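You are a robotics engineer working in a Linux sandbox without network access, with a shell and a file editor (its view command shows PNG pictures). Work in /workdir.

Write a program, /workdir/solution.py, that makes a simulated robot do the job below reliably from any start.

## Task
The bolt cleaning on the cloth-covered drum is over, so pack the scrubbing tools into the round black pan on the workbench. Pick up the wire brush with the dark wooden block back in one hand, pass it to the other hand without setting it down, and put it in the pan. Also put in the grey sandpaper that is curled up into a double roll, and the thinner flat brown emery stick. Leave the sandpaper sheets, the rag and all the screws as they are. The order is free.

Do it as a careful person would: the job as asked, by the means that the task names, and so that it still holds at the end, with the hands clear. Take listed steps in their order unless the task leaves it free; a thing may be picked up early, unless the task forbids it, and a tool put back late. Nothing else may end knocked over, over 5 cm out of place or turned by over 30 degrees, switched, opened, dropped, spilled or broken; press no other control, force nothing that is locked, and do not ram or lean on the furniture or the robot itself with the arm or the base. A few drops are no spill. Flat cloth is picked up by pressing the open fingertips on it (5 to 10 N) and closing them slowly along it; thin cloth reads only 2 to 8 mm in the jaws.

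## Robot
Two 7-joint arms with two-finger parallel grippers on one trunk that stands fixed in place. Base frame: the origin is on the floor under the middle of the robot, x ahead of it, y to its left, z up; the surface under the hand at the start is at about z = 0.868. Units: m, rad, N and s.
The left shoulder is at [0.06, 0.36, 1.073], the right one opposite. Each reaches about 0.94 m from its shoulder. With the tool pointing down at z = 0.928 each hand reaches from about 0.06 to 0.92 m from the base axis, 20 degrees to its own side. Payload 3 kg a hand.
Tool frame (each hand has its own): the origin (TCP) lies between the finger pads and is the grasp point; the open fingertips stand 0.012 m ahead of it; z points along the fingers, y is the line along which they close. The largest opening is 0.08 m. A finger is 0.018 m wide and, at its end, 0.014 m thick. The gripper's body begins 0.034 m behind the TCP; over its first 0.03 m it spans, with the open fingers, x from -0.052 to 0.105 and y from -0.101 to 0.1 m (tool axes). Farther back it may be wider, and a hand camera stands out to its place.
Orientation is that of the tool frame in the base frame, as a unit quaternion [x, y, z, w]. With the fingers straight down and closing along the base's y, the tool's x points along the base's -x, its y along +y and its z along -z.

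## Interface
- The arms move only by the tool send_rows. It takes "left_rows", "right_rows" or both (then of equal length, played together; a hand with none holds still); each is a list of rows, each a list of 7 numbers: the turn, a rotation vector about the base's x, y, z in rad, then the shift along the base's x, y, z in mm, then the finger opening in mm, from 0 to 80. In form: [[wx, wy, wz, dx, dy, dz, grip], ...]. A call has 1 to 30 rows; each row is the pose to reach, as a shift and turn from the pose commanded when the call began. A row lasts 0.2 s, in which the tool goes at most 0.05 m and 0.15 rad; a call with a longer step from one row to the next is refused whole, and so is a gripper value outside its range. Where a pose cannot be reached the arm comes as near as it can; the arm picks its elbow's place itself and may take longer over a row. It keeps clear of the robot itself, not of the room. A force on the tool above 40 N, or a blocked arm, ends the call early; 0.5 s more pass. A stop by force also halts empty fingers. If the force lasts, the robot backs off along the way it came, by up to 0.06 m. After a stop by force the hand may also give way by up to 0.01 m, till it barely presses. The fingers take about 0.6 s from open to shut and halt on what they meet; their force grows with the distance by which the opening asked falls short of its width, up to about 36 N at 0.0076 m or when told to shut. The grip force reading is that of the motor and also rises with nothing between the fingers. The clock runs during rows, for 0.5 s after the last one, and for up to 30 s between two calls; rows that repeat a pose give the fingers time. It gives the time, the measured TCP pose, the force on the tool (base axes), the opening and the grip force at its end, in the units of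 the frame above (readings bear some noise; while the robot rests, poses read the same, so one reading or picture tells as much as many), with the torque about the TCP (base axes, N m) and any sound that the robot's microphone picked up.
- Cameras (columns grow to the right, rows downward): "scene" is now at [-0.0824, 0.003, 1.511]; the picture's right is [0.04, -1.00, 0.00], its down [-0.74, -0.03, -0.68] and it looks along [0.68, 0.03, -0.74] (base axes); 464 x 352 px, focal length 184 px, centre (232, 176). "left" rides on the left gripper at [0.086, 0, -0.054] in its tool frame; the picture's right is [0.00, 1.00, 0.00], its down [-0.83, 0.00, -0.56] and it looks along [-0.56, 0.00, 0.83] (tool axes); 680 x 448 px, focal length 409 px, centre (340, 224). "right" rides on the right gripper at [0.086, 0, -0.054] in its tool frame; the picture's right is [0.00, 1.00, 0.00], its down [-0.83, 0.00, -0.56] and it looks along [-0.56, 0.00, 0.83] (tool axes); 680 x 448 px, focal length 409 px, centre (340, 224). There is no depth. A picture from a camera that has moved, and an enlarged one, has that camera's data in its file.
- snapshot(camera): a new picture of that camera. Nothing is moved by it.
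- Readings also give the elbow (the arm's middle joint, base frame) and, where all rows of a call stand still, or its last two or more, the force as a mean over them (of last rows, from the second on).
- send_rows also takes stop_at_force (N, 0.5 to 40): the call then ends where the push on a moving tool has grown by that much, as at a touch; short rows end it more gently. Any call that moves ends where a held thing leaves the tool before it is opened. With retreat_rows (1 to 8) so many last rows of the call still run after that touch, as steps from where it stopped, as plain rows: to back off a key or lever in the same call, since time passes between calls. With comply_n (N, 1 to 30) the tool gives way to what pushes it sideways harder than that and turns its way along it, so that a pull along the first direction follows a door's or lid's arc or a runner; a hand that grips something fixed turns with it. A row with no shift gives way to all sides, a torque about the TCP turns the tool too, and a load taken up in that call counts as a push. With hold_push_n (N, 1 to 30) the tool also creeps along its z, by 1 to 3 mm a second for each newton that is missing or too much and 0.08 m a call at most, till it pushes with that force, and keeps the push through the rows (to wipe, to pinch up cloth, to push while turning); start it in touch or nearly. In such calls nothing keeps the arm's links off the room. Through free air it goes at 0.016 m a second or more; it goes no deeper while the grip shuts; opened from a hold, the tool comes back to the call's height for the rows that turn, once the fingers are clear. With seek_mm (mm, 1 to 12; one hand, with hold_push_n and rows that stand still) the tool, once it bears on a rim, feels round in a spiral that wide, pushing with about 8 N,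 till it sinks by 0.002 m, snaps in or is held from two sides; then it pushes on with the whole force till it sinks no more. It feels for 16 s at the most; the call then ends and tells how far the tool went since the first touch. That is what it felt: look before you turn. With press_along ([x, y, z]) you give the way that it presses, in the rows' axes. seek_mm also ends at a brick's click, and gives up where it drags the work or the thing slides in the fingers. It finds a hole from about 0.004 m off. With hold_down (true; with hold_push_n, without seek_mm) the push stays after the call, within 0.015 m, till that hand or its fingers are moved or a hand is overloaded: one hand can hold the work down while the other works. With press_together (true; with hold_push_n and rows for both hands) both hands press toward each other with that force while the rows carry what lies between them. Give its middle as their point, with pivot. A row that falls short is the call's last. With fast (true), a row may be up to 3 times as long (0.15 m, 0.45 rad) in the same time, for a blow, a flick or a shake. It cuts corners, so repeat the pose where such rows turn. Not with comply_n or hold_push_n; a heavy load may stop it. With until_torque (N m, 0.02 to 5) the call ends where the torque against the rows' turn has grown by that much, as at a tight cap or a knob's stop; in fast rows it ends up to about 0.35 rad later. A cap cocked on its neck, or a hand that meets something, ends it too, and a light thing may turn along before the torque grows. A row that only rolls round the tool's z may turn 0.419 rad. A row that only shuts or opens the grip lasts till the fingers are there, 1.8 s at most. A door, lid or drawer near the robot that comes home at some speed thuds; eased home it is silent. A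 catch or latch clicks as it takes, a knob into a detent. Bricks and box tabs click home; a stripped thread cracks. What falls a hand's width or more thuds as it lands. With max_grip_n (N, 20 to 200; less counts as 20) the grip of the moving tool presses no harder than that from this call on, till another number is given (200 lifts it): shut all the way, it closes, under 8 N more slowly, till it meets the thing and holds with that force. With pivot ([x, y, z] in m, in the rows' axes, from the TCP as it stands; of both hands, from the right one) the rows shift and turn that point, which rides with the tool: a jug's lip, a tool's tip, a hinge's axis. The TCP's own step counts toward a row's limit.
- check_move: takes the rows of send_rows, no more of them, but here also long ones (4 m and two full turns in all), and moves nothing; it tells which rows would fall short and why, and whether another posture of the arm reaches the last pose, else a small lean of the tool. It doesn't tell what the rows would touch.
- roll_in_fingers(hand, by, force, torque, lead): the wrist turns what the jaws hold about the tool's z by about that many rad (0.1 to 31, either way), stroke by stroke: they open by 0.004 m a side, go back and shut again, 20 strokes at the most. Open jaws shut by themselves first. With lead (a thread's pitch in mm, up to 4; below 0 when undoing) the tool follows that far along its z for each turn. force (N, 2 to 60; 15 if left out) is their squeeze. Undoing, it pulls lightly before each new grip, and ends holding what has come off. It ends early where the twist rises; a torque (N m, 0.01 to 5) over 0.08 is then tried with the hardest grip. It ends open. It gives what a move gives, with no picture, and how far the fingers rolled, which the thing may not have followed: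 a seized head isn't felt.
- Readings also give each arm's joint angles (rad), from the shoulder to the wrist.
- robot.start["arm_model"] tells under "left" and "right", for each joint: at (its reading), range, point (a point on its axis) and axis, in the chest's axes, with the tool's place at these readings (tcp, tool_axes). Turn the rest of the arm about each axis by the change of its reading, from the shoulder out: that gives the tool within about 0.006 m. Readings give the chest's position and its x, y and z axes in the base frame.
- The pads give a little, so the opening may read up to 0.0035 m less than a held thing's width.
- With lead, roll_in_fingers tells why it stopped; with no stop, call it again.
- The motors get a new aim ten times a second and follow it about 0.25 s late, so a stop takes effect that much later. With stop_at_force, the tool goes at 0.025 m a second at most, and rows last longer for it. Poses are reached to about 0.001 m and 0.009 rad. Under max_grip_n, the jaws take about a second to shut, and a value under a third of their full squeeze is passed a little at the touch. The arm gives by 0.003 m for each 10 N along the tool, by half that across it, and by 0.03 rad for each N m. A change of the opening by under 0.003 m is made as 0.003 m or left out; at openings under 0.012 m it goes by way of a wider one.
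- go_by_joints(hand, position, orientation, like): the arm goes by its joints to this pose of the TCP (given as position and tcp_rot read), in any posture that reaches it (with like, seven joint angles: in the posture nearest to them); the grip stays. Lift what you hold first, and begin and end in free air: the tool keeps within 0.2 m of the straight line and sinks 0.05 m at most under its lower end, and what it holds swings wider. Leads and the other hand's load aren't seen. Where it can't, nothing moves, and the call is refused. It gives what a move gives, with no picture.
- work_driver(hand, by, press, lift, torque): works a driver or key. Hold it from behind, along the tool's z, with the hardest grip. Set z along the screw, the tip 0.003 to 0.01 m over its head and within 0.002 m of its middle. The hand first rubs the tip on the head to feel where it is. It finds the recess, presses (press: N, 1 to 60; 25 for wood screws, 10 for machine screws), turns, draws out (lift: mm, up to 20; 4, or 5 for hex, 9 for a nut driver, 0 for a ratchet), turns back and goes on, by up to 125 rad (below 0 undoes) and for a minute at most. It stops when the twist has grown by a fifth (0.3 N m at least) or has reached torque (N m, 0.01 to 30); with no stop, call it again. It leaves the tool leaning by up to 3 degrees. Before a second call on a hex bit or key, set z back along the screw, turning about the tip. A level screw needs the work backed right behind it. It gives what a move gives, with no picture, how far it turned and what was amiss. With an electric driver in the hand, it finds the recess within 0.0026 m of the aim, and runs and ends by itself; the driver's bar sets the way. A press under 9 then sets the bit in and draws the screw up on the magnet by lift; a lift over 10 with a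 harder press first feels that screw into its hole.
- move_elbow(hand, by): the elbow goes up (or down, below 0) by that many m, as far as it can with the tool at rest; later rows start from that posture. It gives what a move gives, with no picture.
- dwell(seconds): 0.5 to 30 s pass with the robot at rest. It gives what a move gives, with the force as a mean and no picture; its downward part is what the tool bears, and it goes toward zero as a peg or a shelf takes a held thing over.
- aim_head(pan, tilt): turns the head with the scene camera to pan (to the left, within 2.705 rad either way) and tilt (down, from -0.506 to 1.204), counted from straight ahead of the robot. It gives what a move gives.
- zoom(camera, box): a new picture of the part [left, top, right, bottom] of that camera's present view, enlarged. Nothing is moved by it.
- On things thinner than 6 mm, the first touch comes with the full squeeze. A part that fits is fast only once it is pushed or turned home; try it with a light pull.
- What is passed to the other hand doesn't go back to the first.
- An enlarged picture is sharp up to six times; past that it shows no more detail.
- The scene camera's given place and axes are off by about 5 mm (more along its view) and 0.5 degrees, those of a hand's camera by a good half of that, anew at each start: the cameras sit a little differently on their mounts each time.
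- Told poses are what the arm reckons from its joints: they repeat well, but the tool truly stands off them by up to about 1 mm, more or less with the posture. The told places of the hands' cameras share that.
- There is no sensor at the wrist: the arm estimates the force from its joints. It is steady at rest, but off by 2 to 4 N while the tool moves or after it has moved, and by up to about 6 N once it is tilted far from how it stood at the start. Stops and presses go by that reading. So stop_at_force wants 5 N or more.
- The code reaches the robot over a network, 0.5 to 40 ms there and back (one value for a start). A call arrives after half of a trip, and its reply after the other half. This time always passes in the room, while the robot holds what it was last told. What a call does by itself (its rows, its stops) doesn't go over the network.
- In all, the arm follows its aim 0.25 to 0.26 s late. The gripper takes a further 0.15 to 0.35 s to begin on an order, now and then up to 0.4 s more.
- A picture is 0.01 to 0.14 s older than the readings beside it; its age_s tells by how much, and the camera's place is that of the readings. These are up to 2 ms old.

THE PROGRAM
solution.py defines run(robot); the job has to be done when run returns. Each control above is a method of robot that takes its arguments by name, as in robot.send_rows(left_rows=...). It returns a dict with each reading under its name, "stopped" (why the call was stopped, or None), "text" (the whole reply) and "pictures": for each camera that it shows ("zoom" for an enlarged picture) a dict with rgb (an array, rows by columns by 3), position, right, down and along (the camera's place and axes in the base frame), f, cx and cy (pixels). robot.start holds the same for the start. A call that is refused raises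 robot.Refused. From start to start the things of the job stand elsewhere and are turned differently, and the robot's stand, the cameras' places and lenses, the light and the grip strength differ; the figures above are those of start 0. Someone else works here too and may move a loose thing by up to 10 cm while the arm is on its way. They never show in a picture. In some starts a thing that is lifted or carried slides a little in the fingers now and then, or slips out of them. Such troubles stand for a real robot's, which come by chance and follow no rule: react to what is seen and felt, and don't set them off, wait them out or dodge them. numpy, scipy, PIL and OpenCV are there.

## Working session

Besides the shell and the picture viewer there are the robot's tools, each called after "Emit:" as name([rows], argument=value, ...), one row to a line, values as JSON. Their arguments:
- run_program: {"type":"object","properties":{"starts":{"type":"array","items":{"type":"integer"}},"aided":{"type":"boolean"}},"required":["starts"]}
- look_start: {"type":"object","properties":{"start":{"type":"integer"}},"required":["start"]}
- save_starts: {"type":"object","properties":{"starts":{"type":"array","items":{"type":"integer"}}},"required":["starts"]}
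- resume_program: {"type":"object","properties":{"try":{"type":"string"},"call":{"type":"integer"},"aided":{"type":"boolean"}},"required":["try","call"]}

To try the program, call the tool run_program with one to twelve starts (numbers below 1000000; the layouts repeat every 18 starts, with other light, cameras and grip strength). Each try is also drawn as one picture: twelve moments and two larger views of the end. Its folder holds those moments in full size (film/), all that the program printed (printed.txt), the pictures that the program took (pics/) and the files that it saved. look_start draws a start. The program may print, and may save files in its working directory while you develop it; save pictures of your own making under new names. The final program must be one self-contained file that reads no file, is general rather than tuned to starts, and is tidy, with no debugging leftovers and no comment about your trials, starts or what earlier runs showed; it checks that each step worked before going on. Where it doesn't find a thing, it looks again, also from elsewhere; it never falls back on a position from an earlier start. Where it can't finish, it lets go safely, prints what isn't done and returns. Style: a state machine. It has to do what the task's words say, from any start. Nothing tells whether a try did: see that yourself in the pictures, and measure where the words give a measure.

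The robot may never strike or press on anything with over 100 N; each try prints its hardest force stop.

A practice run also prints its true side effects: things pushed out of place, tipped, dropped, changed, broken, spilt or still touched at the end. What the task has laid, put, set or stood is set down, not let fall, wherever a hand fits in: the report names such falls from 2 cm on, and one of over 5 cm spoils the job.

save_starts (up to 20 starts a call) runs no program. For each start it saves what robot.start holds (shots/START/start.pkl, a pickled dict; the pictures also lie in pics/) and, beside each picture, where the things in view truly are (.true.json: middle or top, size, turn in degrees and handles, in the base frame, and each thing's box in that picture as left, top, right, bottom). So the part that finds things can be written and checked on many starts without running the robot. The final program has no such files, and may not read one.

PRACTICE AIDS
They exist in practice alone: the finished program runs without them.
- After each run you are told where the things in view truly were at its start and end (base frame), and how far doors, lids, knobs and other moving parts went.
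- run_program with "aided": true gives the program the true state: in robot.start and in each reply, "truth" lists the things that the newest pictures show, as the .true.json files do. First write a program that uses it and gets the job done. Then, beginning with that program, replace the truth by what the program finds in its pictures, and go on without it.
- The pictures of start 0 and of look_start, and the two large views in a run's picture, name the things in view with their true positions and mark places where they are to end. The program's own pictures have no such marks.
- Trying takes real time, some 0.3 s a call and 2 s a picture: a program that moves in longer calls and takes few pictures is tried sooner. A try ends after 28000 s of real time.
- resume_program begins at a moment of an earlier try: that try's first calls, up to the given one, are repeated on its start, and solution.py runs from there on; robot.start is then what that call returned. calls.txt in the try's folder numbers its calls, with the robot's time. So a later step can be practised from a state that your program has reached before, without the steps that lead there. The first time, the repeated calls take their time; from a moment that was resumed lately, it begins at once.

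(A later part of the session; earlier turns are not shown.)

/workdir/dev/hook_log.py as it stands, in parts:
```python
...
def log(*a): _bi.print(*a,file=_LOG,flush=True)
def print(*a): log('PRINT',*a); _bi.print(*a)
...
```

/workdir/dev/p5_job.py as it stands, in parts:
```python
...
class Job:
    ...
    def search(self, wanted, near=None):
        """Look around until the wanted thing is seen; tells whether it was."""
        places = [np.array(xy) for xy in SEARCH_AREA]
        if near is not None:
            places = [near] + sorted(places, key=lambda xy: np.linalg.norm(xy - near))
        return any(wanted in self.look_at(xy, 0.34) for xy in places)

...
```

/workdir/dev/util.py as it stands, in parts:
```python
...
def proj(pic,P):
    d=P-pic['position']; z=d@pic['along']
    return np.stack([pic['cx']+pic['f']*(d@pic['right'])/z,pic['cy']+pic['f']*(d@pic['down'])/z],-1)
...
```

Emit:
run_program(starts=[14,15,16,17,18,26,101,102,103,104], aided=true)

```text
start 14: the program ran to its end; ended at 117 s after 82 calls; force stops 0; side effects: none; picture: runs/011_start14/film.png
truly, at the start (base frame, m): wire brush middle [0.649, -0.207, 0.893], turned 3.0 degrees; black drain pan middle [0.76, 0.1, 0.901], turned -80.0 degrees; curled sandpaper roll middle [0.445, -0.098, 0.877], turned 102.0 degrees; rolled emery stick middle [0.637, -0.097, 0.874], turned 176.0 degrees; worn grey sandpaper middle [0.585, -0.311, 0.869], its own corners [[0.657, -0.316, 0.869], [0.635, -0.254, 0.869], [0.52, -0.31, 0.869], [0.529, -0.365, 0.869]], 100% lying open; grey polishing rag middle [0.533, -0.258, 0.881], its own corners [[0.546, -0.317, 0.871], [0.59, -0.242, 0.875], [0.484, -0.238, 0.873], [0.502, -0.296, 0.878]], 99% lying open; grease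 tin lid middle [0.617, 0.351, 0.889], turned 87.0 degrees; grey sandpaper strip middle [0.671, -0.385, 0.869], its own corners [[0.731, -0.39, 0.874], [0.708, -0.343, 0.869], [0.611, -0.382, 0.869], [0.634, -0.424, 0.869]], 100% lying open; long bolt middle [0.629, -0.434, 0.874], turned 23.0 degrees; square screw tub middle [0.529, -0.44, 0.898], turned 92.0 degrees; tan sandpaper strip middle [0.681, -0.408, 0.869], its own corners [[0.719, -0.408, 0.872], [0.714, -0.378, 0.869], [0.64, -0.408, 0.869], [0.651, -0.438, 0.869]], 100% lying open; grease tin middle [0.617, 0.351, 0.878], turned 87.0 degrees; cast alloy bracket middle [0.531, -0.214, 0.878], turned 145.0 degrees; printed cover cloth middle [0.488, -0.289, 0.87], its own corners [[0.706, -0.503, 0.868], [0.723, -0.099, 0.869], [0.252, -0.096, 0.825], [0.289, -0.517, 0.834]], 95% lying open; orange fine sandpaper middle [0.474, -0.272, 0.872], its own corners [[0.517, -0.305, 0.869], [0.506, -0.221, 0.869], [0.443, -0.221, 0.888], [0.466, -0.354, 0.872]], 100% lying open; nylon chain guide middle [0.72, 0.333, 0.877], turned 167.0 degrees
truly, at the end (base frame, m): wire brush middle [0.764, 0.112, 0.899], turned -21.0 degrees; black drain pan middle [0.759, 0.1, 0.901], turned -80.0 degrees; curled sandpaper roll middle [0.742, 0.057, 0.88], turned -22.0 degrees; rolled emery stick middle [0.779, 0.146, 0.877], turned -22.0 degrees; polish tin lid middle [0.639, 0.475, 0.889], turned 87.0 degrees; square screw tub middle [0.529, -0.44, 0.898], turned 92.0 degrees; polish tin middle [0.639, 0.475, 0.878], turned 87.0 degrees; long bolt middle [0.629, -0.434, 0.874], turned 23.0 degrees; steel wash pan middle [0.717, 0.606, 0.898], turned 87.0 degrees; grease tin lid middle [0.617, 0.351, 0.889], turned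 87.0 degrees; tan sandpaper strip middle [0.681, -0.408, 0.869], its own corners [[0.719, -0.408, 0.872], [0.714, -0.378, 0.869], [0.64, -0.408, 0.869], [0.651, -0.438, 0.869]], 100% lying open; grease tin middle [0.617, 0.351, 0.878], turned 87.0 degrees; grey sandpaper strip middle [0.671, -0.385, 0.869], its own corners [[0.731, -0.39, 0.873], [0.708, -0.343, 0.869], [0.611, -0.382, 0.869], [0.634, -0.424, 0.869]], 100% lying open; worn grey sandpaper middle [0.585, -0.311, 0.869], its own corners [[0.657, -0.316, 0.869], [0.635, -0.254, 0.869], [0.52, -0.31, 0.869], [0.529, -0.365, 0.869]], 100% lying open; nylon chain guide middle [0.72, 0.333, 0.877], turned 167.0 degrees; printed cover cloth middle [0.488, -0.289, 0.87], its own corners [[0.706, -0.503, 0.868], [0.723, -0.098, 0.869], [0.252, -0.096, 0.826], [0.289, -0.517, 0.834]], 95% lying open
not done: []

start 15: the program ran to its end; ended at 125 s after 83 calls; force stops 0; side effects: none; picture: runs/011_start15/film.png
truly, at the start (base frame, m): wire brush middle [0.738, -0.085, 0.893], turned 10.0 degrees; black drain pan middle [0.807, 0.216, 0.901], turned 109.0 degrees; curled sandpaper roll middle [0.513, -0.061, 0.877], turned 150.0 degrees; rolled emery stick middle [0.712, 0.023, 0.874], turned -176.0 degrees; hex bolt middle [0.552, -0.236, 0.872], turned 43.0 degrees; long bolt middle [0.543, -0.243, 0.872], turned -145.0 degrees; hex bolt middle [0.53, -0.251, 0.873], turned -170.0 degrees; pan head screw middle [0.543, -0.271, 0.875], turned 103.0 degrees; pan head screw middle [0.563, -0.257, 0.872], turned 49.0 degrees; orange fine sandpaper middle [0.573, -0.172, 0.872], its own corners [[0.621, -0.199, 0.869], [0.599, -0.117, 0.869], [0.536, -0.125, 0.888], [0.576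, -0.254, 0.872]], 100% lying open; flange bolt middle [0.512, -0.27, 0.873], turned -90.0 degrees; flange bolt middle [0.522, -0.299, 0.877], turned 41.0 degrees; pan head screw middle [0.547, -0.278, 0.872], turned 161.0 degrees; pan head screw middle [0.532, -0.29, 0.875], turned -168.0 degrees; long bolt middle [0.521, -0.278, 0.872], turned -95.0 degrees; printed cover cloth middle [0.589, -0.187, 0.87], its own corners [[0.833, -0.371, 0.868], [0.797, 0.032, 0.869], [0.331, -0.026, 0.825], [0.422, -0.439, 0.834]], 95% lying open
truly, at the end (base frame, m): wire brush middle [0.808, 0.225, 0.9], turned -5.0 degrees; black drain pan middle [0.807, 0.216, 0.901], turned 109.0 degrees; curled sandpaper roll middle [0.797, 0.171, 0.88], turned -13.0 degrees; rolled emery stick middle [0.818, 0.265, 0.877], turned 167.0 degrees; grease tin lid middle [0.634, 0.464, 0.889], turned 94.0 degrees; polish tin lid middle [0.64, 0.59, 0.889], turned 94.0 degrees; nylon chain guide middle [0.739, 0.46, 0.877], turned 174.0 degrees; square screw tub middle [0.65, -0.332, 0.898], turned 100.0 degrees; flange bolt middle [0.535, -0.347, 0.873], turned 44.0 degrees; pan head screw middle [0.524, -0.317, 0.875], turned 33.0 degrees; steel wash pan middle [0.7, 0.73, 0.898], turned 94.0 degrees; pan head screw middle [0.551, -0.296, 0.872], turned 135.0 degrees; long bolt middle [0.528, -0.304, 0.873], turned 19.0 degrees; pan head screw middle [0.532, -0.29, 0.875], turned -168.0 degrees; pan head screw middle [0.547, -0.278, 0.872], turned 161.0 degrees; clip nut middle [0.563, -0.276, 0.871], turned 142.0 degrees
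not done: []

start 16: the program ran to its end; ended at 131 s after 85 calls; force stops 0; side effects: none; picture: runs/011_start16/film.png
truly, at the start (base frame, m): wire brush middle [0.759, -0.254, 0.893], turned 5.0 degrees; black drain pan middle [0.81, 0.055, 0.901], turned -112.0 degrees; curled sandpaper roll middle [0.534, -0.179, 0.877], turned 122.0 degrees; rolled emery stick middle [0.743, -0.144, 0.874], turned 178.0 degrees; flange bolt middle [0.523, -0.446, 0.877], turned 35.0 degrees; pan head screw middle [0.497, -0.455, 0.88], turned 87.0 degrees; pan head screw middle [0.502, -0.457, 0.876], turned -33.0 degrees; pan head screw middle [0.534, -0.439, 0.875], turned -173.0 degrees; pan head screw middle [0.546, -0.421, 0.875], turned 98.0 degrees; flange bolt middle [0.516, -0.416, 0.873], turned -96.0 degrees; hex bolt middle [0.536, -0.399, 0.873], turned -175.0 degrees; flange bolt middle [0.508, -0.439, 0.873], turned -97.0 degrees; long bolt middle [0.524, -0.425, 0.872], turned -100.0 degrees; long bolt middle [0.483, -0.439, 0.876], turned 107.0 degrees; pan head screw middle [0.505, -0.451, 0.874], turned -84.0 degrees; flange bolt middle [0.489, -0.421, 0.873], turned 132.0 degrees
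truly, at the end (base frame, m): wire brush middle [0.808, 0.046, 0.899], turned 159.0 degrees; black drain pan middle [0.811, 0.054, 0.901], turned -112.0 degrees; curled sandpaper roll middle [0.83, 0.097, 0.88], turned -21.0 degrees; rolled emery stick middle [0.791, 0.008, 0.877], turned 156.0 degrees; square screw tub middle [0.648, -0.491, 0.898], turned 94.0 degrees; flange bolt middle [0.531, -0.495, 0.873], turned 38.0 degrees; pan head screw middle [0.523, -0.464, 0.875], turned 27.0 degrees; flange bolt middle [0.523, -0.446, 0.877], turned 35.0 degrees; pan head screw middle [0.552, -0.446, 0.872], turned 130.0 degrees; pan head screw middle [0.534, -0.439, 0.875], turned -173.0 degrees; long bolt middle [0.528, -0.452, 0.873], turned 13.0 degrees; pan head screw middle [0.55, -0.428, 0.872], turned 156.0 degrees; clip nut middle [0.566, -0.427, 0.871], turned 137.0 degrees; pan head screw middle [0.546, -0.421, 0.875], turned 98.0 degrees; long bolt middle [0.524, -0.425, 0.872], turned -100.0 degrees; pan head screw middle [0.568, -0.409, 0.872], turned 43.0 degrees
not done: []

start 17: the program ran to its end; ended at 122 s after 83 calls; force stops 0; side effects: none; picture: runs/011_start17/film.png
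truly, at the start (base frame, m): wire brush middle [0.826, -0.334, 0.893], turned 4.0 degrees; black drain pan middle [0.801, 0.014, 0.901], turned 88.0 degrees; curled sandpaper roll middle [0.524, -0.374, 0.877], turned 0.0 degrees; rolled emery stick middle [0.812, -0.224, 0.874], turned 177.0 degrees; brake pad pin middle [0.485, -0.425, 0.872], turned 156.0 degrees; fairing screw middle [0.46, -0.493, 0.874], turned -142.0 degrees; fairing screw middle [0.496, -0.455, 0.875], turned 86.0 degrees; fairing screw middle [0.498, -0.476, 0.876], turned 95.0 degrees; red trim screw middle [0.519, -0.453, 0.873], turned 109.0 degrees; flange bolt middle [0.516, -0.47, 0.876], turned 60.0 degrees; pan head screw middle [0.514, -0.481, 0.878], turned -132.0 degrees; flange bolt middle [0.512, -0.479, 0.874], turned 123.0 degrees; flange bolt middle [0.498, -0.494, 0.874], turned -104.0 degrees; flange bolt middle [0.477, -0.512, 0.874], turned -126.0 degrees; pan head screw middle [0.49, -0.503, 0.872], turned -61.0 degrees; fairing screw middle [0.529, -0.279, 0.876], turned 88.0 degrees
truly, at the end (base frame, m): wire brush middle [0.797, 0.005, 0.9], turned 154.0 degrees; black drain pan middle [0.802, 0.014, 0.901], turned 88.0 degrees; curled sandpaper roll middle [0.819, 0.057, 0.88], turned 154.0 degrees; rolled emery stick middle [0.779, -0.028, 0.877], turned 154.0 degrees; pan head screw middle [0.562, -0.533, 0.88], turned 86.0 degrees; flange bolt middle [0.588, -0.524, 0.877], turned 35.0 degrees; pan head screw middle [0.568, -0.535, 0.876], turned -34.0 degrees; pan head screw middle [0.599, -0.517, 0.875], turned -174.0 degrees; pan head screw middle [0.539, -0.546, 0.878], turned 101.0 degrees; pan head screw middle [0.533, -0.491, 0.88], turned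 30.0 degrees; pan head screw middle [0.588, -0.542, 0.875], turned 26.0 degrees; long bolt middle [0.548, -0.517, 0.876], turned 107.0 degrees; pan head screw middle [0.57, -0.529, 0.874], turned -85.0 degrees; flange bolt middle [0.573, -0.517, 0.873], turned -98.0 degrees; flange bolt middle [0.572, -0.544, 0.874], turned -65.0 degrees; long bolt middle [0.593, -0.53, 0.873], turned 13.0 degrees
not done: []

start 18: the program ran to its end; ended at 117 s after 82 calls; force stops 0; side effects: none; picture: runs/011_start18/film.png
truly, at the start (base frame, m): wire brush middle [0.696, -0.099, 0.893], turned 2.0 degrees; black drain pan middle [0.775, 0.176, 0.901], turned -111.0 degrees; curled sandpaper roll middle [0.538, 0.002, 0.877], turned 177.0 degrees; rolled emery stick middle [0.685, 0.011, 0.874], turned 176.0 degrees; grease tin lid middle [0.667, 0.459, 0.889], turned 87.0 degrees; grease tin middle [0.667, 0.459, 0.878], turned 87.0 degrees; orange fine sandpaper middle [0.521, -0.163, 0.872], its own corners [[0.564, -0.196, 0.869], [0.554, -0.113, 0.869], [0.491, -0.112, 0.888], [0.513, -0.245, 0.872]], 100% lying open; hex bolt middle [0.491, -0.224, 0.872], turned 36.0 degrees; long bolt middle [0.482, -0.229, 0.872], turned -152.0 degrees; hex bolt middle [0.468, -0.235, 0.873], turned -178.0 degrees; printed cover cloth middle [0.535, -0.18, 0.87], its own corners [[0.752, -0.395, 0.868], [0.771, 0.009, 0.869], [0.3, 0.014, 0.825], [0.335, -0.407, 0.834]], 95% lying open; pan head screw middle [0.478, -0.258, 0.875], turned 95.0 degrees; grey polishing rag middle [0.581, -0.15, 0.881], its own corners [[0.593, -0.208, 0.871], [0.637, -0.134, 0.875], [0.532, -0.129, 0.873], [0.549, -0.187, 0.878]], 99% lying open; pan head screw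 middle [0.5, -0.247, 0.872], turned 41.0 degrees; flange bolt middle [0.447, -0.252, 0.873], turned -98.0 degrees; threaded rod middle [0.562, -0.164, 0.871], turned 19.0 degrees
truly, at the end (base frame, m): wire brush middle [0.778, 0.185, 0.901], turned -24.0 degrees; black drain pan middle [0.774, 0.176, 0.901], turned -111.0 degrees; curled sandpaper roll middle [0.763, 0.131, 0.881], turned -16.0 degrees; rolled emery stick middle [0.792, 0.223, 0.877], turned -16.0 degrees; grease tin lid middle [0.667, 0.459, 0.889], turned 87.0 degrees; polish tin lid middle [0.689, 0.583, 0.889], turned 87.0 degrees; polish tin middle [0.689, 0.583, 0.878], turned 87.0 degrees; square screw tub middle [0.575, -0.332, 0.898], turned 92.0 degrees; nylon chain guide middle [0.77, 0.441, 0.877], turned 167.0 degrees; long bolt middle [0.675, -0.326, 0.874], turned 22.0 degrees; steel wash pan middle [0.768, 0.713, 0.898], turned 87.0 degrees; tan sandpaper strip middle [0.728, -0.3, 0.869], its own corners [[0.766, -0.301, 0.872], [0.761, -0.271, 0.869], [0.686, -0.3, 0.869], [0.697, -0.33, 0.869]], 100% lying open; grey sandpaper strip middle [0.718, -0.277, 0.869], its own corners [[0.778, -0.283, 0.873], [0.755, -0.235, 0.869], [0.658, -0.273, 0.869], [0.68, -0.316, 0.869]], 100% lying open; alloy brake lever middle [0.884, 0.528, 0.874], turned 95.0 degrees; worn grey sandpaper middle [0.632, -0.203, 0.869], its own corners [[0.705, -0.208, 0.869], [0.682, -0.146, 0.869], [0.567, -0.202, 0.869], [0.576, -0.256, 0.869]], 100% lying open; printed cover cloth middle [0.535, -0.18, 0.87], its own corners [[0.752, -0.395, 0.868], [0.771, 0.009, 0.869], [0.3, 0.014, 0.825], [0.335, -0.407, 0.834]], 95% lying open
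not done: []

start 26: the program ran to its end; ended at 148 s after 92 calls; force stops 0; side effects: none; picture: runs/011_start26/film.png
truly, at the start (base frame, m): wire brush middle [0.677, -0.347, 0.893], turned 2.0 degrees; black drain pan middle [0.766, -0.031, 0.901], turned -167.0 degrees; curled sandpaper roll middle [0.519, -0.228, 0.877], turned -143.0 degrees; rolled emery stick middle [0.665, -0.236, 0.874], turned 176.0 degrees; orange fine sandpaper middle [0.502, -0.411, 0.872], its own corners [[0.545, -0.444, 0.869], [0.534, -0.361, 0.869], [0.471, -0.36, 0.888], [0.494, -0.493, 0.872]], 100% lying open; grey polishing rag middle [0.561, -0.398, 0.881], its own corners [[0.574, -0.456, 0.871], [0.618, -0.382, 0.875], [0.512, -0.377, 0.873], [0.529, -0.435, 0.878]], 99% lying open; flange bolt middle [0.519, -0.349, 0.874], turned 162.0 degrees; cast alloy bracket middle [0.559, -0.353, 0.878], turned 145.0 degrees; printed cover cloth middle [0.515, -0.428, 0.87], its own corners [[0.733, -0.643, 0.868], [0.751, -0.239, 0.869], [0.281, -0.235, 0.825], [0.316, -0.655, 0.834]], 95% lying open; threaded rod middle [0.542, -0.412, 0.871], turned 19.0 degrees; hex bolt middle [0.472, -0.472, 0.872], turned 36.0 degrees; long bolt middle [0.462, -0.477, 0.872], turned -152.0 degrees; hex bolt middle [0.448, -0.484, 0.873], turned -178.0 degrees; pan head screw middle [0.48, -0.495, 0.872], turned 41.0 degrees; pan head screw middle [0.458, -0.506, 0.875], turned 96.0 degrees; yellow paper scrap middle [0.564, -0.321, 0.869], its own corners [[0.568, -0.336, 0.869], [0.58, -0.322, 0.869], [0.558, -0.307, 0.869], [0.55, -0.319, 0.869]], 100% lying open
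truly, at the end (base frame, m): wire brush middle [0.764, -0.021, 0.9], turned 18.0 degrees; black drain pan middle [0.767, -0.032, 0.901], turned -167.0 degrees; curled sandpaper roll middle [0.788, -0.074, 0.881], turned 25.0 degrees; rolled emery stick middle [0.75, 0.022, 0.877], turned -162.0 degrees; square screw tub middle [0.557, -0.58, 0.898], turned 92.0 degrees; long bolt middle [0.656, -0.573, 0.874], turned 22.0 degrees; worn grey sandpaper middle [0.613, -0.451, 0.869], its own corners [[0.685, -0.456, 0.869], [0.663, -0.394, 0.869], [0.547, -0.45, 0.869], [0.556, -0.504, 0.869]], 100% lying open; grey polishing rag middle [0.561, -0.397, 0.881], its own corners [[0.574, -0.456, 0.871], [0.618, -0.382, 0.873], [0.512, -0.377, 0.873], [0.529, -0.435, 0.878]], 100% lying open; printed cover cloth middle [0.515, -0.428, 0.87], its own corners [[0.733, -0.643, 0.868], [0.751, -0.237, 0.87], [0.281, -0.235, 0.825], [0.316, -0.655, 0.834]], 95% lying open; grey sandpaper strip middle [0.699, -0.525, 0.869], its own corners [[0.758, -0.53, 0.873], [0.736, -0.483, 0.869], [0.639, -0.521, 0.869], [0.661, -0.564, 0.869]], 100% lying open; orange fine sandpaper middle [0.502, -0.411, 0.872], its own corners [[0.545, -0.444, 0.869], [0.534, -0.361, 0.869], [0.471, -0.36, 0.888], [0.494, -0.493, 0.872]], 100% lying open; tan sandpaper strip middle [0.708, -0.548, 0.869], its own corners [[0.746, -0.548, 0.872], [0.742, -0.518, 0.869], [0.667, -0.548, 0.869], [0.678, -0.578, 0.869]], 100% lying open; steel wash pan middle [0.747, 0.466, 0.898], turned 87.0 degrees; cast alloy bracket middle [0.559, -0.353, 0.878], turned 145.0 degrees; polish tin lid middle [0.669, 0.335, 0.889], turned 87.0 degrees; polish tin middle [0.669, 0.335, 0.878], turned 87.0 degrees
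truly, parts that move: bench grinder wheels turns from 0 (shut) to 180 (open) degrees: 0 at the start, 0 to 0 on the way, 0 at the end
grasp: the fingers missed the emery stick
not done: []

start 101: the program ran to its end; ended at 120 s after 83 calls; force stops 0; side effects: none; picture: runs/011_start101/film.png
truly, at the start (base frame, m): wire brush middle [0.764, -0.179, 0.893], turned 11.0 degrees; black drain pan middle [0.788, 0.143, 0.901], turned -51.0 degrees; curled sandpaper roll middle [0.592, -0.077, 0.878], turned 65.0 degrees; rolled emery stick middle [0.737, -0.072, 0.874], turned -176.0 degrees; fairing screw middle [0.462, -0.159, 0.876], turned 95.0 degrees; flange bolt middle [0.608, -0.204, 0.874], turned 170.0 degrees; orange fine sandpaper middle [0.6, -0.268, 0.872], its own corners [[0.648, -0.295, 0.869], [0.625, -0.213, 0.869], [0.563, -0.222, 0.888], [0.604, -0.35, 0.872]], 100% lying open; red trim screw middle [0.473, -0.333, 0.873], turned 115.0 degrees; cast alloy bracket middle [0.649, -0.203, 0.878], turned 153.0 degrees; flange bolt middle [0.472, -0.35, 0.876], turned 67.0 degrees; hex bolt middle [0.579, -0.332, 0.872], turned 44.0 degrees; printed cover cloth middle [0.616, -0.283, 0.87], its own corners [[0.862, -0.464, 0.868], [0.822, -0.062, 0.869], [0.356, -0.125, 0.825], [0.451, -0.536, 0.834]], 95% lying open; long bolt middle [0.495, -0.355, 0.873], turned 45.0 degrees; pan head screw middle [0.491, -0.369, 0.88], turned 37.0 degrees; pan head screw middle [0.472, -0.361, 0.878], turned -125.0 degrees; long bolt middle [0.571, -0.339, 0.872], turned -144.0 degrees
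truly, at the end (base frame, m): wire brush middle [0.79, 0.153, 0.902], turned -18.0 degrees; black drain pan middle [0.786, 0.142, 0.901], turned -51.0 degrees; curled sandpaper roll middle [0.773, 0.099, 0.88], turned -18.0 degrees; rolled emery stick middle [0.803, 0.196, 0.877], turned 165.0 degrees; polish tin lid middle [0.659, 0.494, 0.889], turned 95.0 degrees; polish tin middle [0.659, 0.494, 0.878], turned 95.0 degrees; flange bolt middle [0.564, -0.443, 0.873], turned 44.0 degrees; fairing screw middle [0.541, -0.44, 0.876], turned 95.0 degrees; square screw tub middle [0.679, -0.427, 0.898], turned 100.0 degrees; pan head screw middle [0.54, -0.424, 0.872], turned 117.0 degrees; pan head screw middle [0.552, -0.414, 0.875], turned 33.0 degrees; flange bolt middle [0.536, -0.417, 0.874], turned -59.0 degrees; pan head screw middle [0.525, -0.408, 0.88], turned 92.0 degrees; pan head screw middle [0.531, -0.408, 0.876], turned -27.0 degrees; flange bolt middle [0.55, -0.395, 0.877], turned 41.0 degrees; long bolt middle [0.556, -0.401, 0.873], turned 19.0 degrees
not done: []

start 102: the program ran to its end; ended at 130 s after 85 calls; force stops 0; side effects: none; picture: runs/011_start102/film.png
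truly, at the start (base frame, m): wire brush middle [0.748, -0.229, 0.893], turned 5.0 degrees; black drain pan middle [0.877, 0.064, 0.901], turned 127.0 degrees; curled sandpaper roll middle [0.537, -0.131, 0.877], turned -140.0 degrees; rolled emery stick middle [0.732, -0.119, 0.874], turned 178.0 degrees; orange fine sandpaper middle [0.576, -0.301, 0.872], its own corners [[0.621, -0.332, 0.869], [0.607, -0.249, 0.869], [0.544, -0.251, 0.888], [0.572, -0.383, 0.872]], 100% lying open; hex bolt middle [0.549, -0.362, 0.872], turned 38.0 degrees; long bolt middle [0.54, -0.369, 0.872], turned -150.0 degrees; printed cover cloth middle [0.591, -0.317, 0.87], its own corners [[0.818, -0.522, 0.868], [0.818, -0.118, 0.869], [0.348, -0.134, 0.825], [0.402, -0.553, 0.834]], 95% lying open; hex bolt middle [0.526, -0.375, 0.873], turned -175.0 degrees; grey polishing rag middle [0.635, -0.284, 0.881], its own corners [[0.65, -0.342, 0.871], [0.691, -0.266, 0.875], [0.585, -0.266, 0.873], [0.605, -0.323, 0.878]], 99% lying open; flange bolt middle [0.591, -0.238, 0.874], turned 165.0 degrees; pan head screw middle [0.537, -0.397, 0.875], turned 98.0 degrees; pan head screw middle [0.559, -0.385, 0.872], turned 44.0 degrees; threaded rod middle [0.617, -0.3, 0.871], turned 21.0 degrees; flange bolt middle [0.507, -0.392, 0.873], turned -96.0 degrees; cast alloy bracket middle [0.631, -0.24, 0.878], turned 147.0 degrees
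truly, at the end (base frame, m): wire brush middle [0.875, 0.061, 0.898], turned 163.0 degrees; black drain pan middle [0.877, 0.067, 0.901], turned 125.0 degrees; curled sandpaper roll middle [0.894, 0.11, 0.88], turned -19.0 degrees; rolled emery stick middle [0.869, 0.024, 0.877], turned 165.0 degrees; square screw tub middle [0.639, -0.467, 0.898], turned 94.0 degrees; pan head screw middle [0.543, -0.423, 0.872], turned 130.0 degrees; polish tin lid middle [0.711, 0.452, 0.889], turned 89.0 degrees; pan head screw middle [0.54, -0.404, 0.872], turned 156.0 degrees; clip nut middle [0.557, -0.404, 0.871], turned 137.0 degrees; pan head screw middle [0.537, -0.397, 0.875], turned 98.0 degrees; long bolt middle [0.515, -0.402, 0.872], turned -100.0 degrees; polish tin middle [0.711, 0.452, 0.878], turned 89.0 degrees; pan head screw middle [0.559, -0.385, 0.872], turned 44.0 degrees; hex bolt middle [0.526, -0.375, 0.873], turned -175.0 degrees; long bolt middle [0.54, -0.369, 0.872], turned -150.0 degrees; hex bolt middle [0.549, -0.362, 0.872], turned 38.0 degrees
not done: []

start 103: the program ran to its end; ended at 134 s after 84 calls; force stops 0; side effects: none; picture: runs/011_start103/film.png
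truly, at the start (base frame, m): wire brush middle [0.667, -0.212, 0.893], turned 4.0 degrees; black drain pan middle [0.749, 0.121, 0.901], turned 107.0 degrees; curled sandpaper roll middle [0.525, -0.112, 0.877], turned -34.0 degrees; rolled emery stick middle [0.653, -0.101, 0.874], turned 177.0 degrees; orange fine sandpaper middle [0.493, -0.28, 0.872], its own corners [[0.537, -0.312, 0.869], [0.525, -0.228, 0.869], [0.462, -0.229, 0.888], [0.487, -0.362, 0.872]], 100% lying open; hex bolt middle [0.465, -0.341, 0.872], turned 37.0 degrees; long bolt middle [0.456, -0.347, 0.872], turned -151.0 degrees; hex bolt middle [0.442, -0.353, 0.873], turned -176.0 degrees; printed cover cloth middle [0.508, -0.297, 0.87], its own corners [[0.73, -0.506, 0.868], [0.739, -0.102, 0.869], [0.268, -0.108, 0.825], [0.313, -0.528, 0.834]], 95% lying open; pan head screw middle [0.452, -0.375, 0.875], turned 97.0 degrees; pan head screw middle [0.474, -0.364, 0.872], turned 43.0 degrees; flange bolt middle [0.422, -0.37, 0.873], turned -97.0 degrees; grey polishing rag middle [0.553, -0.265, 0.881], its own corners [[0.566, -0.323, 0.871], [0.609, -0.248, 0.875], [0.503, -0.246, 0.873], [0.522, -0.303, 0.878]], 99% lying open; flange bolt middle [0.509, -0.217, 0.874], turned 163.0 degrees; long bolt middle [0.429, -0.38, 0.872], turned -101.0 degrees; threaded rod middle [0.534, -0.28, 0.871], turned 20.0 degrees
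truly, at the end (base frame, m): wire brush middle [0.746, 0.108, 0.9], turned 162.0 degrees; black drain pan middle [0.75, 0.121, 0.901], turned 107.0 degrees; curled sandpaper roll middle [0.764, 0.165, 0.88], turned 162.0 degrees; rolled emery stick middle [0.735, 0.073, 0.877], turned 162.0 degrees; polish tin lid middle [0.644, 0.47, 0.889], turned 88.0 degrees; square screw tub middle [0.552, -0.447, 0.898], turned 93.0 degrees; polish tin middle [0.644, 0.47, 0.878], turned 88.0 degrees; long bolt middle [0.651, -0.438, 0.874], turned 24.0 degrees; steel wash pan middle [0.719, 0.602, 0.898], turned 88.0 degrees; grease tin lid middle [0.624, 0.346, 0.889], turned 88.0 degrees; tan sandpaper strip middle [0.703, -0.412, 0.869], its own corners [[0.741, -0.411, 0.872], [0.736, -0.381, 0.869], [0.662, -0.412, 0.869], [0.674, -0.443, 0.869]], 100% lying open; grease tin middle [0.624, 0.346, 0.878], turned 88.0 degrees; grey sandpaper strip middle [0.693, -0.389, 0.869], its own corners [[0.753, -0.393, 0.873], [0.729, -0.346, 0.869], [0.633, -0.387, 0.869], [0.656, -0.429, 0.869]], 100% lying open; worn grey sandpaper middle [0.606, -0.317, 0.869], its own corners [[0.678, -0.32, 0.869], [0.654, -0.258, 0.869], [0.54, -0.317, 0.869], [0.55, -0.371, 0.869]], 100% lying open; nylon chain guide middle [0.728, 0.33, 0.877], turned 168.0 degrees; printed cover cloth middle [0.508, -0.297, 0.87], its own corners [[0.73, -0.506, 0.868], [0.74, -0.101, 0.869], [0.268, -0.108, 0.825], [0.313, -0.528, 0.834]], 95% lying open
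not done: []

start 104: the program ran to its end; ended at 117 s after 82 calls; force stops 0; side effects: none; picture: runs/011_start104/film.png
truly, at the start (base frame, m): wire brush middle [0.649, -0.207, 0.893], turned 3.0 degrees; black drain pan middle [0.76, 0.1, 0.901], turned -80.0 degrees; curled sandpaper roll middle [0.445, -0.098, 0.877], turned 102.0 degrees; rolled emery stick middle [0.637, -0.097, 0.874], turned 176.0 degrees; grey polishing rag middle [0.533, -0.258, 0.881], its own corners [[0.546, -0.317, 0.871], [0.59, -0.242, 0.875], [0.484, -0.238, 0.873], [0.502, -0.296, 0.878]], 99% lying open; orange fine sandpaper middle [0.474, -0.272, 0.872], its own corners [[0.517, -0.305, 0.869], [0.506, -0.221, 0.869], [0.443, -0.221, 0.888], [0.466, -0.354, 0.872]], 100% lying open; flange bolt middle [0.491, -0.21, 0.874], turned 162.0 degrees; cast alloy bracket middle [0.531, -0.214, 0.878], turned 145.0 degrees; printed cover cloth middle [0.488, -0.289, 0.87], its own corners [[0.706, -0.503, 0.868], [0.723, -0.099, 0.869], [0.252, -0.096, 0.825], [0.289, -0.517, 0.834]], 95% lying open; threaded rod middle [0.515, -0.273, 0.871], turned 19.0 degrees; hex bolt middle [0.444, -0.332, 0.872], turned 36.0 degrees; long bolt middle [0.435, -0.338, 0.872], turned -152.0 degrees; hex bolt middle [0.421, -0.344, 0.873], turned -178.0 degrees; pan head screw middle [0.453, -0.355, 0.872], turned 41.0 degrees; yellow paper scrap middle [0.536, -0.182, 0.869], its own corners [[0.54, -0.197, 0.869], [0.552, -0.183, 0.869], [0.53, -0.168, 0.869], [0.522, -0.18, 0.869]], 100% lying open; pan head screw middle [0.431, -0.366, 0.875], turned 96.0 degrees
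truly, at the end (base frame, m): wire brush middle [0.763, 0.109, 0.902], turned -21.0 degrees; black drain pan middle [0.759, 0.101, 0.901], turned -80.0 degrees; curled sandpaper roll middle [0.743, 0.057, 0.88], turned -21.0 degrees; rolled emery stick middle [0.777, 0.146, 0.877], turned -22.0 degrees; polish tin lid middle [0.639, 0.475, 0.889], turned 87.0 degrees; square screw tub middle [0.529, -0.44, 0.898], turned 92.0 degrees; polish tin middle [0.639, 0.475, 0.878], turned 87.0 degrees; long bolt middle [0.629, -0.434, 0.874], turned 23.0 degrees; steel wash pan middle [0.717, 0.606, 0.898], turned 87.0 degrees; grease tin lid middle [0.617, 0.351, 0.889], turned 87.0 degrees; tan sandpaper strip middle [0.681, -0.408, 0.869], its own corners [[0.719, -0.408, 0.872], [0.714, -0.378, 0.869], [0.64, -0.408, 0.869], [0.651, -0.438, 0.869]], 100% lying open; grease tin middle [0.617, 0.351, 0.878], turned 87.0 degrees; grey sandpaper strip middle [0.671, -0.385, 0.869], its own corners [[0.731, -0.39, 0.873], [0.708, -0.343, 0.869], [0.611, -0.382, 0.869], [0.634, -0.424, 0.869]], 100% lying open; worn grey sandpaper middle [0.585, -0.311, 0.869], its own corners [[0.657, -0.316, 0.869], [0.635, -0.254, 0.869], [0.52, -0.31, 0.869], [0.529, -0.365, 0.869]], 100% lying open; nylon chain guide middle [0.72, 0.333, 0.877], turned 167.0 degrees; printed cover cloth middle [0.488, -0.289, 0.87], its own corners [[0.706, -0.503, 0.868], [0.723, -0.098, 0.869], [0.252, -0.096, 0.825], [0.289, -0.517, 0.834]], 95% lying open
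not done: []
```

```bash
cd /workdir; for d in runs/011*; do echo "== $d"; grep -E 'CLOTH|PRINT|TEXT|move_elbow' $d/log.txt | cut -c1-200; python3 - $d <<'E'
import re,sys,numpy as np
L=open(sys.argv[1]+'/log.txt').read().split('\n'); prev=None; st=''
for l in L:
    if l.startswith('STATE'):
        st=l[6:]
        if 'GRASP' in l: prev=None
    m=re.search(r'MOVED (.*?) (\[.*?\]) (\S+) -> (\[.*?\]) (\S+)',l)
    if m and np.linalg.norm(np.subtract(eval(m[2]),eval(m[4]))[:2])>0.008: print('   ',st,l.strip())
    m=re.search(r'inhand (\w+) \[(.*?)\] (.*)',l)
    if m:
        e=np.array(m[2].split(),float)
        if prev is not None and prev[0]==m[1] and np.abs(e-prev[1]).max()>2: print('   ',st,'slide',prev[1],'->',e,m[3])
        prev=(m[1],e)
E
done; grep -A22 'STATE GRASP emery' runs/011_start26/log.txt | head -24 | sed 's/ q \[[^]]*\]//' | cut -c1-150
```

```text
== runs/011_start101
   CLOTH top 0.889
   CLOTH top 0.885
PRINT not done: []
== runs/011_start102
PRINT not done: []
    CARRY sandpaper roll slide [1. 0. 0.] -> [-2.  0. -1.] tilt 6 dyaw -1 tall 25
== runs/011_start103
   CLOTH top 0.89
   CLOTH top 0.885
PRINT not done: []
    SET_DOWN emery stick slide [ 1.  1. -1.] -> [0. 1. 2.] tilt 11 dyaw 0 tall 12
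== runs/011_start104
   CLOTH top 0.889
   CLOTH top 0.885
PRINT not done: []
== runs/011_start14
   CLOTH top 0.89
   CLOTH top 0.885
PRINT not done: []
    CARRY sandpaper roll slide [ 0.  0. -0.] -> [-3. -1. -0.] tilt 9 dyaw 0 tall 24
== runs/011_start15
   CLOTH top 0.891
   CLOTH top 0.885
PRINT not done: []
== runs/011_start16
PRINT not done: []
== runs/011_start17
PRINT not done: []
== runs/011_start18
PRINT not done: []
== runs/011_start26
   CLOTH top 0.89
   CLOTH top 0.885
PRINT grasp: the fingers missed the emery stick
   CLOTH top 0.89
   CLOTH top 0.886
PRINT not done: []
STATE GRASP emery stick
   grasp right [ 0.68   -0.2363  0.8848] along -15 pitch -0 sign 1 open 33 cost 2.9
  #30 t46.7 r n1 [0.6798, -0.2369, 0.9298] F [0.5, 1.8, 3.9] gap 0.0324 0.0 
  #31 t49.0 r n9 [0.6795, -0.2371, 0.8891] F [-3.4, 1.4, 2.4] gap 0.0324 0.0 
   CLOTH top 0.89
  #32 t50.4 r n3 [0.6793, -0.2374, 0.8867] F [-4.0, -1.3, 3.5] gap 0.0319 0.2 STOP stopped in row 3 (right hand): the force on the tool changed by as 
  #33 t51.5 r n1 [0.6802, -0.2359, 0.8885] F [-1.1, 0.7, 5.6] gap 0.0 16.3 
   MOVED rolled emery stick [0.664, -0.236, 0.874] 177.0 -> [0.665, -0.241, 0.873] -177.0 tilt 4
   CLOTH top 0.885
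  #34 t52.4 r n2 [0.6802, -0.2359, 0.8885] F [-1.1, 0.6, 5.7] gap 0.0 16.0 
PRINT grasp: the fingers missed the emery stick
STATE RECOVER emery stick
  #35 t54.1 r n1 [0.6788, -0.2392, 0.8887] F [-6.2, -7.0, 3.2] gap 0.0382 0.0 
   MOVED rolled emery stick [0.665, -0.241, 0.873] -177.0 -> [0.664, -0.244, 0.874] -172.0 tilt 0
   CLOTH top 0.89
STATE CHOOSE emery stick
STATE APPROACH emery stick
  #36 t56.6 r n7 [0.6911, -0.2362, 1.0436] F [-1.9, 0.2, -0.5] gap 0.0799 0.2 
   CLOTH top 0.886
  #37 PIC v10_APPROACH_r
  #38 t63.7 r n30 [0.6494, -0.2449, 0.9436] F [-0.6, 1.5, 0.0] gap 0.0331 0.0 
  #39 PIC v11_APPROACH_r
STATE GRASP emery stick
   grasp right [ 0.649  -0.246   0.8848] along 15 pitch -0 sign -1 open 33 cost 2.9
```

```bash
cd /workdir && cat > dev/data.py <<'E'
import glob,pickle,cv2,numpy as np,os,sys
sys.path.insert(0,'/workdir/dev')
def parts(*names):
    g={}
    exec(compile(''.join(open(f'/workdir/dev/{n}.py').read() for n in names),'parts','exec'),sys.modules['__main__'].__dict__)
N={'roll':'curled sandpaper roll','stick':'rolled emery stick','brush':'wire brush','pan':'black drain pan'}
def files(pat='*',runs=('004','005','011')):
    return [f for r in runs for f in sorted(glob.glob(f'/workdir/runs/{r}_start*/v{pat}.pkl')) if not ('005_start0/' in f and int(os.path.basename(f)[1:3])>8)]
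def load(f):
    d=pickle.load(open(f,'rb')); d['pic']['rgb']=cv2.imread(f[:-3]+'png')[...,::-1].copy(); d['name']=f[14:-4]; return d
E
cat > tmp/col.py <<'E'
import sys; sys.path.insert(0,'dev')
from data import *; from util import proj
import collections
S=collections.defaultdict(list)
def samp(pic,P):
    uv=proj(pic,P); ok=(uv[:,0]>3)&(uv[:,0]<676)&(uv[:,1]>3)&(uv[:,1]<325)
    if ok.mean()<0.6: return None
    uv=uv[ok].astype(int); return np.median(np.log(pic['L'][uv[:,1],uv[:,0]]+4),0)
def rect(t,x0,x1,y0,y1,z):
    a=np.radians(t['yaw']); R=np.array([[np.cos(a),-np.sin(a)],[np.sin(a),np.cos(a)]])
    g=np.stack(np.meshgrid(np.linspace(x0,x1,15),np.linspace(y0,y1,5)),-1).reshape(-1,2)@R.T+t['centre'][:2]
    return np.c_[g,np.full(len(g),z)]
for f in files():
    d=load(f); pic=d['pic']; pic['L']=cv2.GaussianBlur(pic['rgb'].astype(np.float32),(0,0),1.2); T=d['truth']
    if 'PASS' in f or d['holds'] or len(T)<4: continue
    gap=d['reading'][d['hand']+'_finger_gap']
    from scipy.spatial.transform import Rotation as Rot
    R=Rot.from_quat(d['reading'][d['hand']+'_tcp_rot']).as_matrix(); p=np.array(d['reading'][d['hand']+'_position'])
    def fing(y): 
        uv=proj(pic,np.array([[0.009,s*(gap/2+y),z] for s in(-1,1) for z in np.linspace(-0.003,0.009,8)])@R.T+p).astype(int)
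        return np.median(np.log(pic['L'][uv[:,1],uv[:,0]]+4),0)
    pad=fing(0.005); o={'padabs':pad}
    pan=np.array(T[N['pan']]['centre'])
    inp=lambda t:'_pan' if np.linalg.norm(np.array(t['centre'])[:2]-pan[:2])<0.09 else ''
    t=T[N['stick']]; o['stick'+inp(t)]=samp(pic,rect(t,-.04,.04,-.003,.003,t['centre'][2]+.004))
    if not inp(t): o['cloth']=samp(pic,rect(t,-.05,.02,.02,.04,.869))
    t=T[N['roll']]; o['roll'+inp(t)]=samp(pic,rect(t,-.05,.05,-.01,.01,t['centre'][2]+.006))
    t=T[N['brush']]
    if not inp(t):
        o['block']=samp(pic,rect(t,-.07,.07,.010,.018,.917)); o['bristle']=samp(pic,rect(t,-.07,.02,-.018,-.004,.914))
    a=np.linspace(0,6.28,60); c=np.c_[np.cos(a),np.sin(a),0*a]
    if 'INSPECT' in f:
        o['bench']=samp(pic,pan+c*0.125+[0,0,.033]); o['wall']=samp(pic,pan+c*0.098+[0,0,.015])
        if not inp(t): o['floor']=samp(pic,pan+c*0.02+[0,0,-.029])
    for k,v in o.items():
        if v is not None: S[k].append(np.r_[v if k=='padabs' else v-pad, v])
def ft(v): return np.c_[v.mean(1),v[:,0]-v[:,1],v[:,1]-v[:,2]]
for k,v in S.items():
    v=np.array(v)
    for nm,w in(('rel',v[:,:3]),('raw',v[:,3:])):
        F=ft(w); print(f'{k:10s}{len(v):4d}',nm,' | '.join(n+' '+' '.join('%5.2f'%x for x in np.percentile(F[:,i],[0,5,50,95,100])) for i,n in enumerate(['L','RG','GB'])))
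E
python3 tmp/col.py
```

```text
padabs     261 rel L  3.90  4.02  4.28  4.58  4.96 | RG -0.12 -0.04  0.02  0.08  0.15 | GB -0.13 -0.06  0.01  0.07  0.27
padabs     261 raw L  3.90  4.02  4.28  4.58  4.96 | RG -0.12 -0.04  0.02  0.08  0.15 | GB -0.13 -0.06  0.01  0.07  0.27
stick      109 rel L -0.46 -0.06  0.29  0.47  0.52 | RG -0.08  0.15  0.20  0.22  0.28 | GB -0.19 -0.07 -0.03  0.00  0.11
stick      109 raw L  4.04  4.33  4.58  4.79  4.92 | RG -0.07  0.12  0.22  0.27  0.33 | GB -0.13 -0.08 -0.02  0.03  0.03
cloth       99 rel L -0.79 -0.38 -0.14  0.01  0.10 | RG -0.13 -0.10 -0.08 -0.06 -0.01 | GB -0.24 -0.20 -0.16 -0.13 -0.06
cloth       99 raw L  3.77  3.91  4.13  4.37  4.48 | RG -0.19 -0.13 -0.05 -0.01  0.07 | GB -0.23 -0.22 -0.15 -0.11 -0.10
roll        69 rel L -0.19  0.29  0.55  0.69  0.78 | RG  0.01  0.03  0.07  0.10  0.12 | GB -0.29 -0.09 -0.05 -0.02  0.01
roll        69 raw L  4.58  4.63  4.81  4.98  5.03 | RG -0.02  0.01  0.09  0.15  0.19 | GB -0.13 -0.11 -0.04  0.01  0.05
block       96 rel L -0.57 -0.21  0.04  0.22  0.28 | RG  0.05  0.07  0.10  0.13  0.16 | GB  0.03  0.05  0.11  0.15  0.23
block       96 raw L  3.98  4.12  4.32  4.49  4.69 | RG  0.01  0.07  0.13  0.19  0.24 | GB  0.02  0.06  0.12  0.16  0.19
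bristle     86 rel L -1.35 -0.74 -0.31  0.02  0.59 | RG  0.06  0.09  0.13  0.16  0.18 | GB  0.02  0.06  0.12  0.16  0.21
bristle     86 raw L  3.26  3.50  3.97  4.50  4.77 | RG -0.00  0.09  0.16  0.23  0.28 | GB -0.05  0.07  0.12  0.19  0.20
roll_pan    76 rel L -0.17  0.06  0.36  0.54  0.65 | RG  0.01  0.04  0.06  0.09  0.14 | GB -0.14 -0.09 -0.06 -0.04  0.06
roll_pan    76 raw L  4.28  4.50  4.66  4.89  4.99 | RG -0.05 -0.01  0.08  0.14  0.19 | GB -0.13 -0.11 -0.05 -0.01 -0.00
wall        69 rel L -1.02 -0.85 -0.52 -0.44 -0.33 | RG -0.07 -0.04 -0.01  0.01  0.03 | GB -0.13 -0.07 -0.05 -0.02  0.05
wall        69 raw L  3.43  3.61  3.78  3.93  4.02 | RG -0.15 -0.06  0.02  0.06  0.08 | GB -0.12 -0.11 -0.04  0.01  0.03
floor       47 rel L -0.37 -0.23  0.13  0.29  0.42 | RG -0.07 -0.04 -0.02 -0.00  0.02 | GB -0.12 -0.06 -0.03 -0.01  0.07
floor       47 raw L  4.19  4.28  4.45  4.62  4.66 | RG -0.11 -0.06  0.01  0.05  0.06 | GB -0.09 -0.08 -0.02  0.02  0.02
stick_pan   45 rel L -0.50 -0.23  0.08  0.30  0.38 | RG  0.15  0.17  0.19  0.22  0.24 | GB -0.12 -0.05 -0.03 -0.02  0.00
stick_pan   45 raw L  3.89  4.15  4.40  4.60  4.67 | RG  0.10  0.15  0.21  0.26  0.27 | GB -0.09 -0.08 -0.02  0.02  0.03
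```

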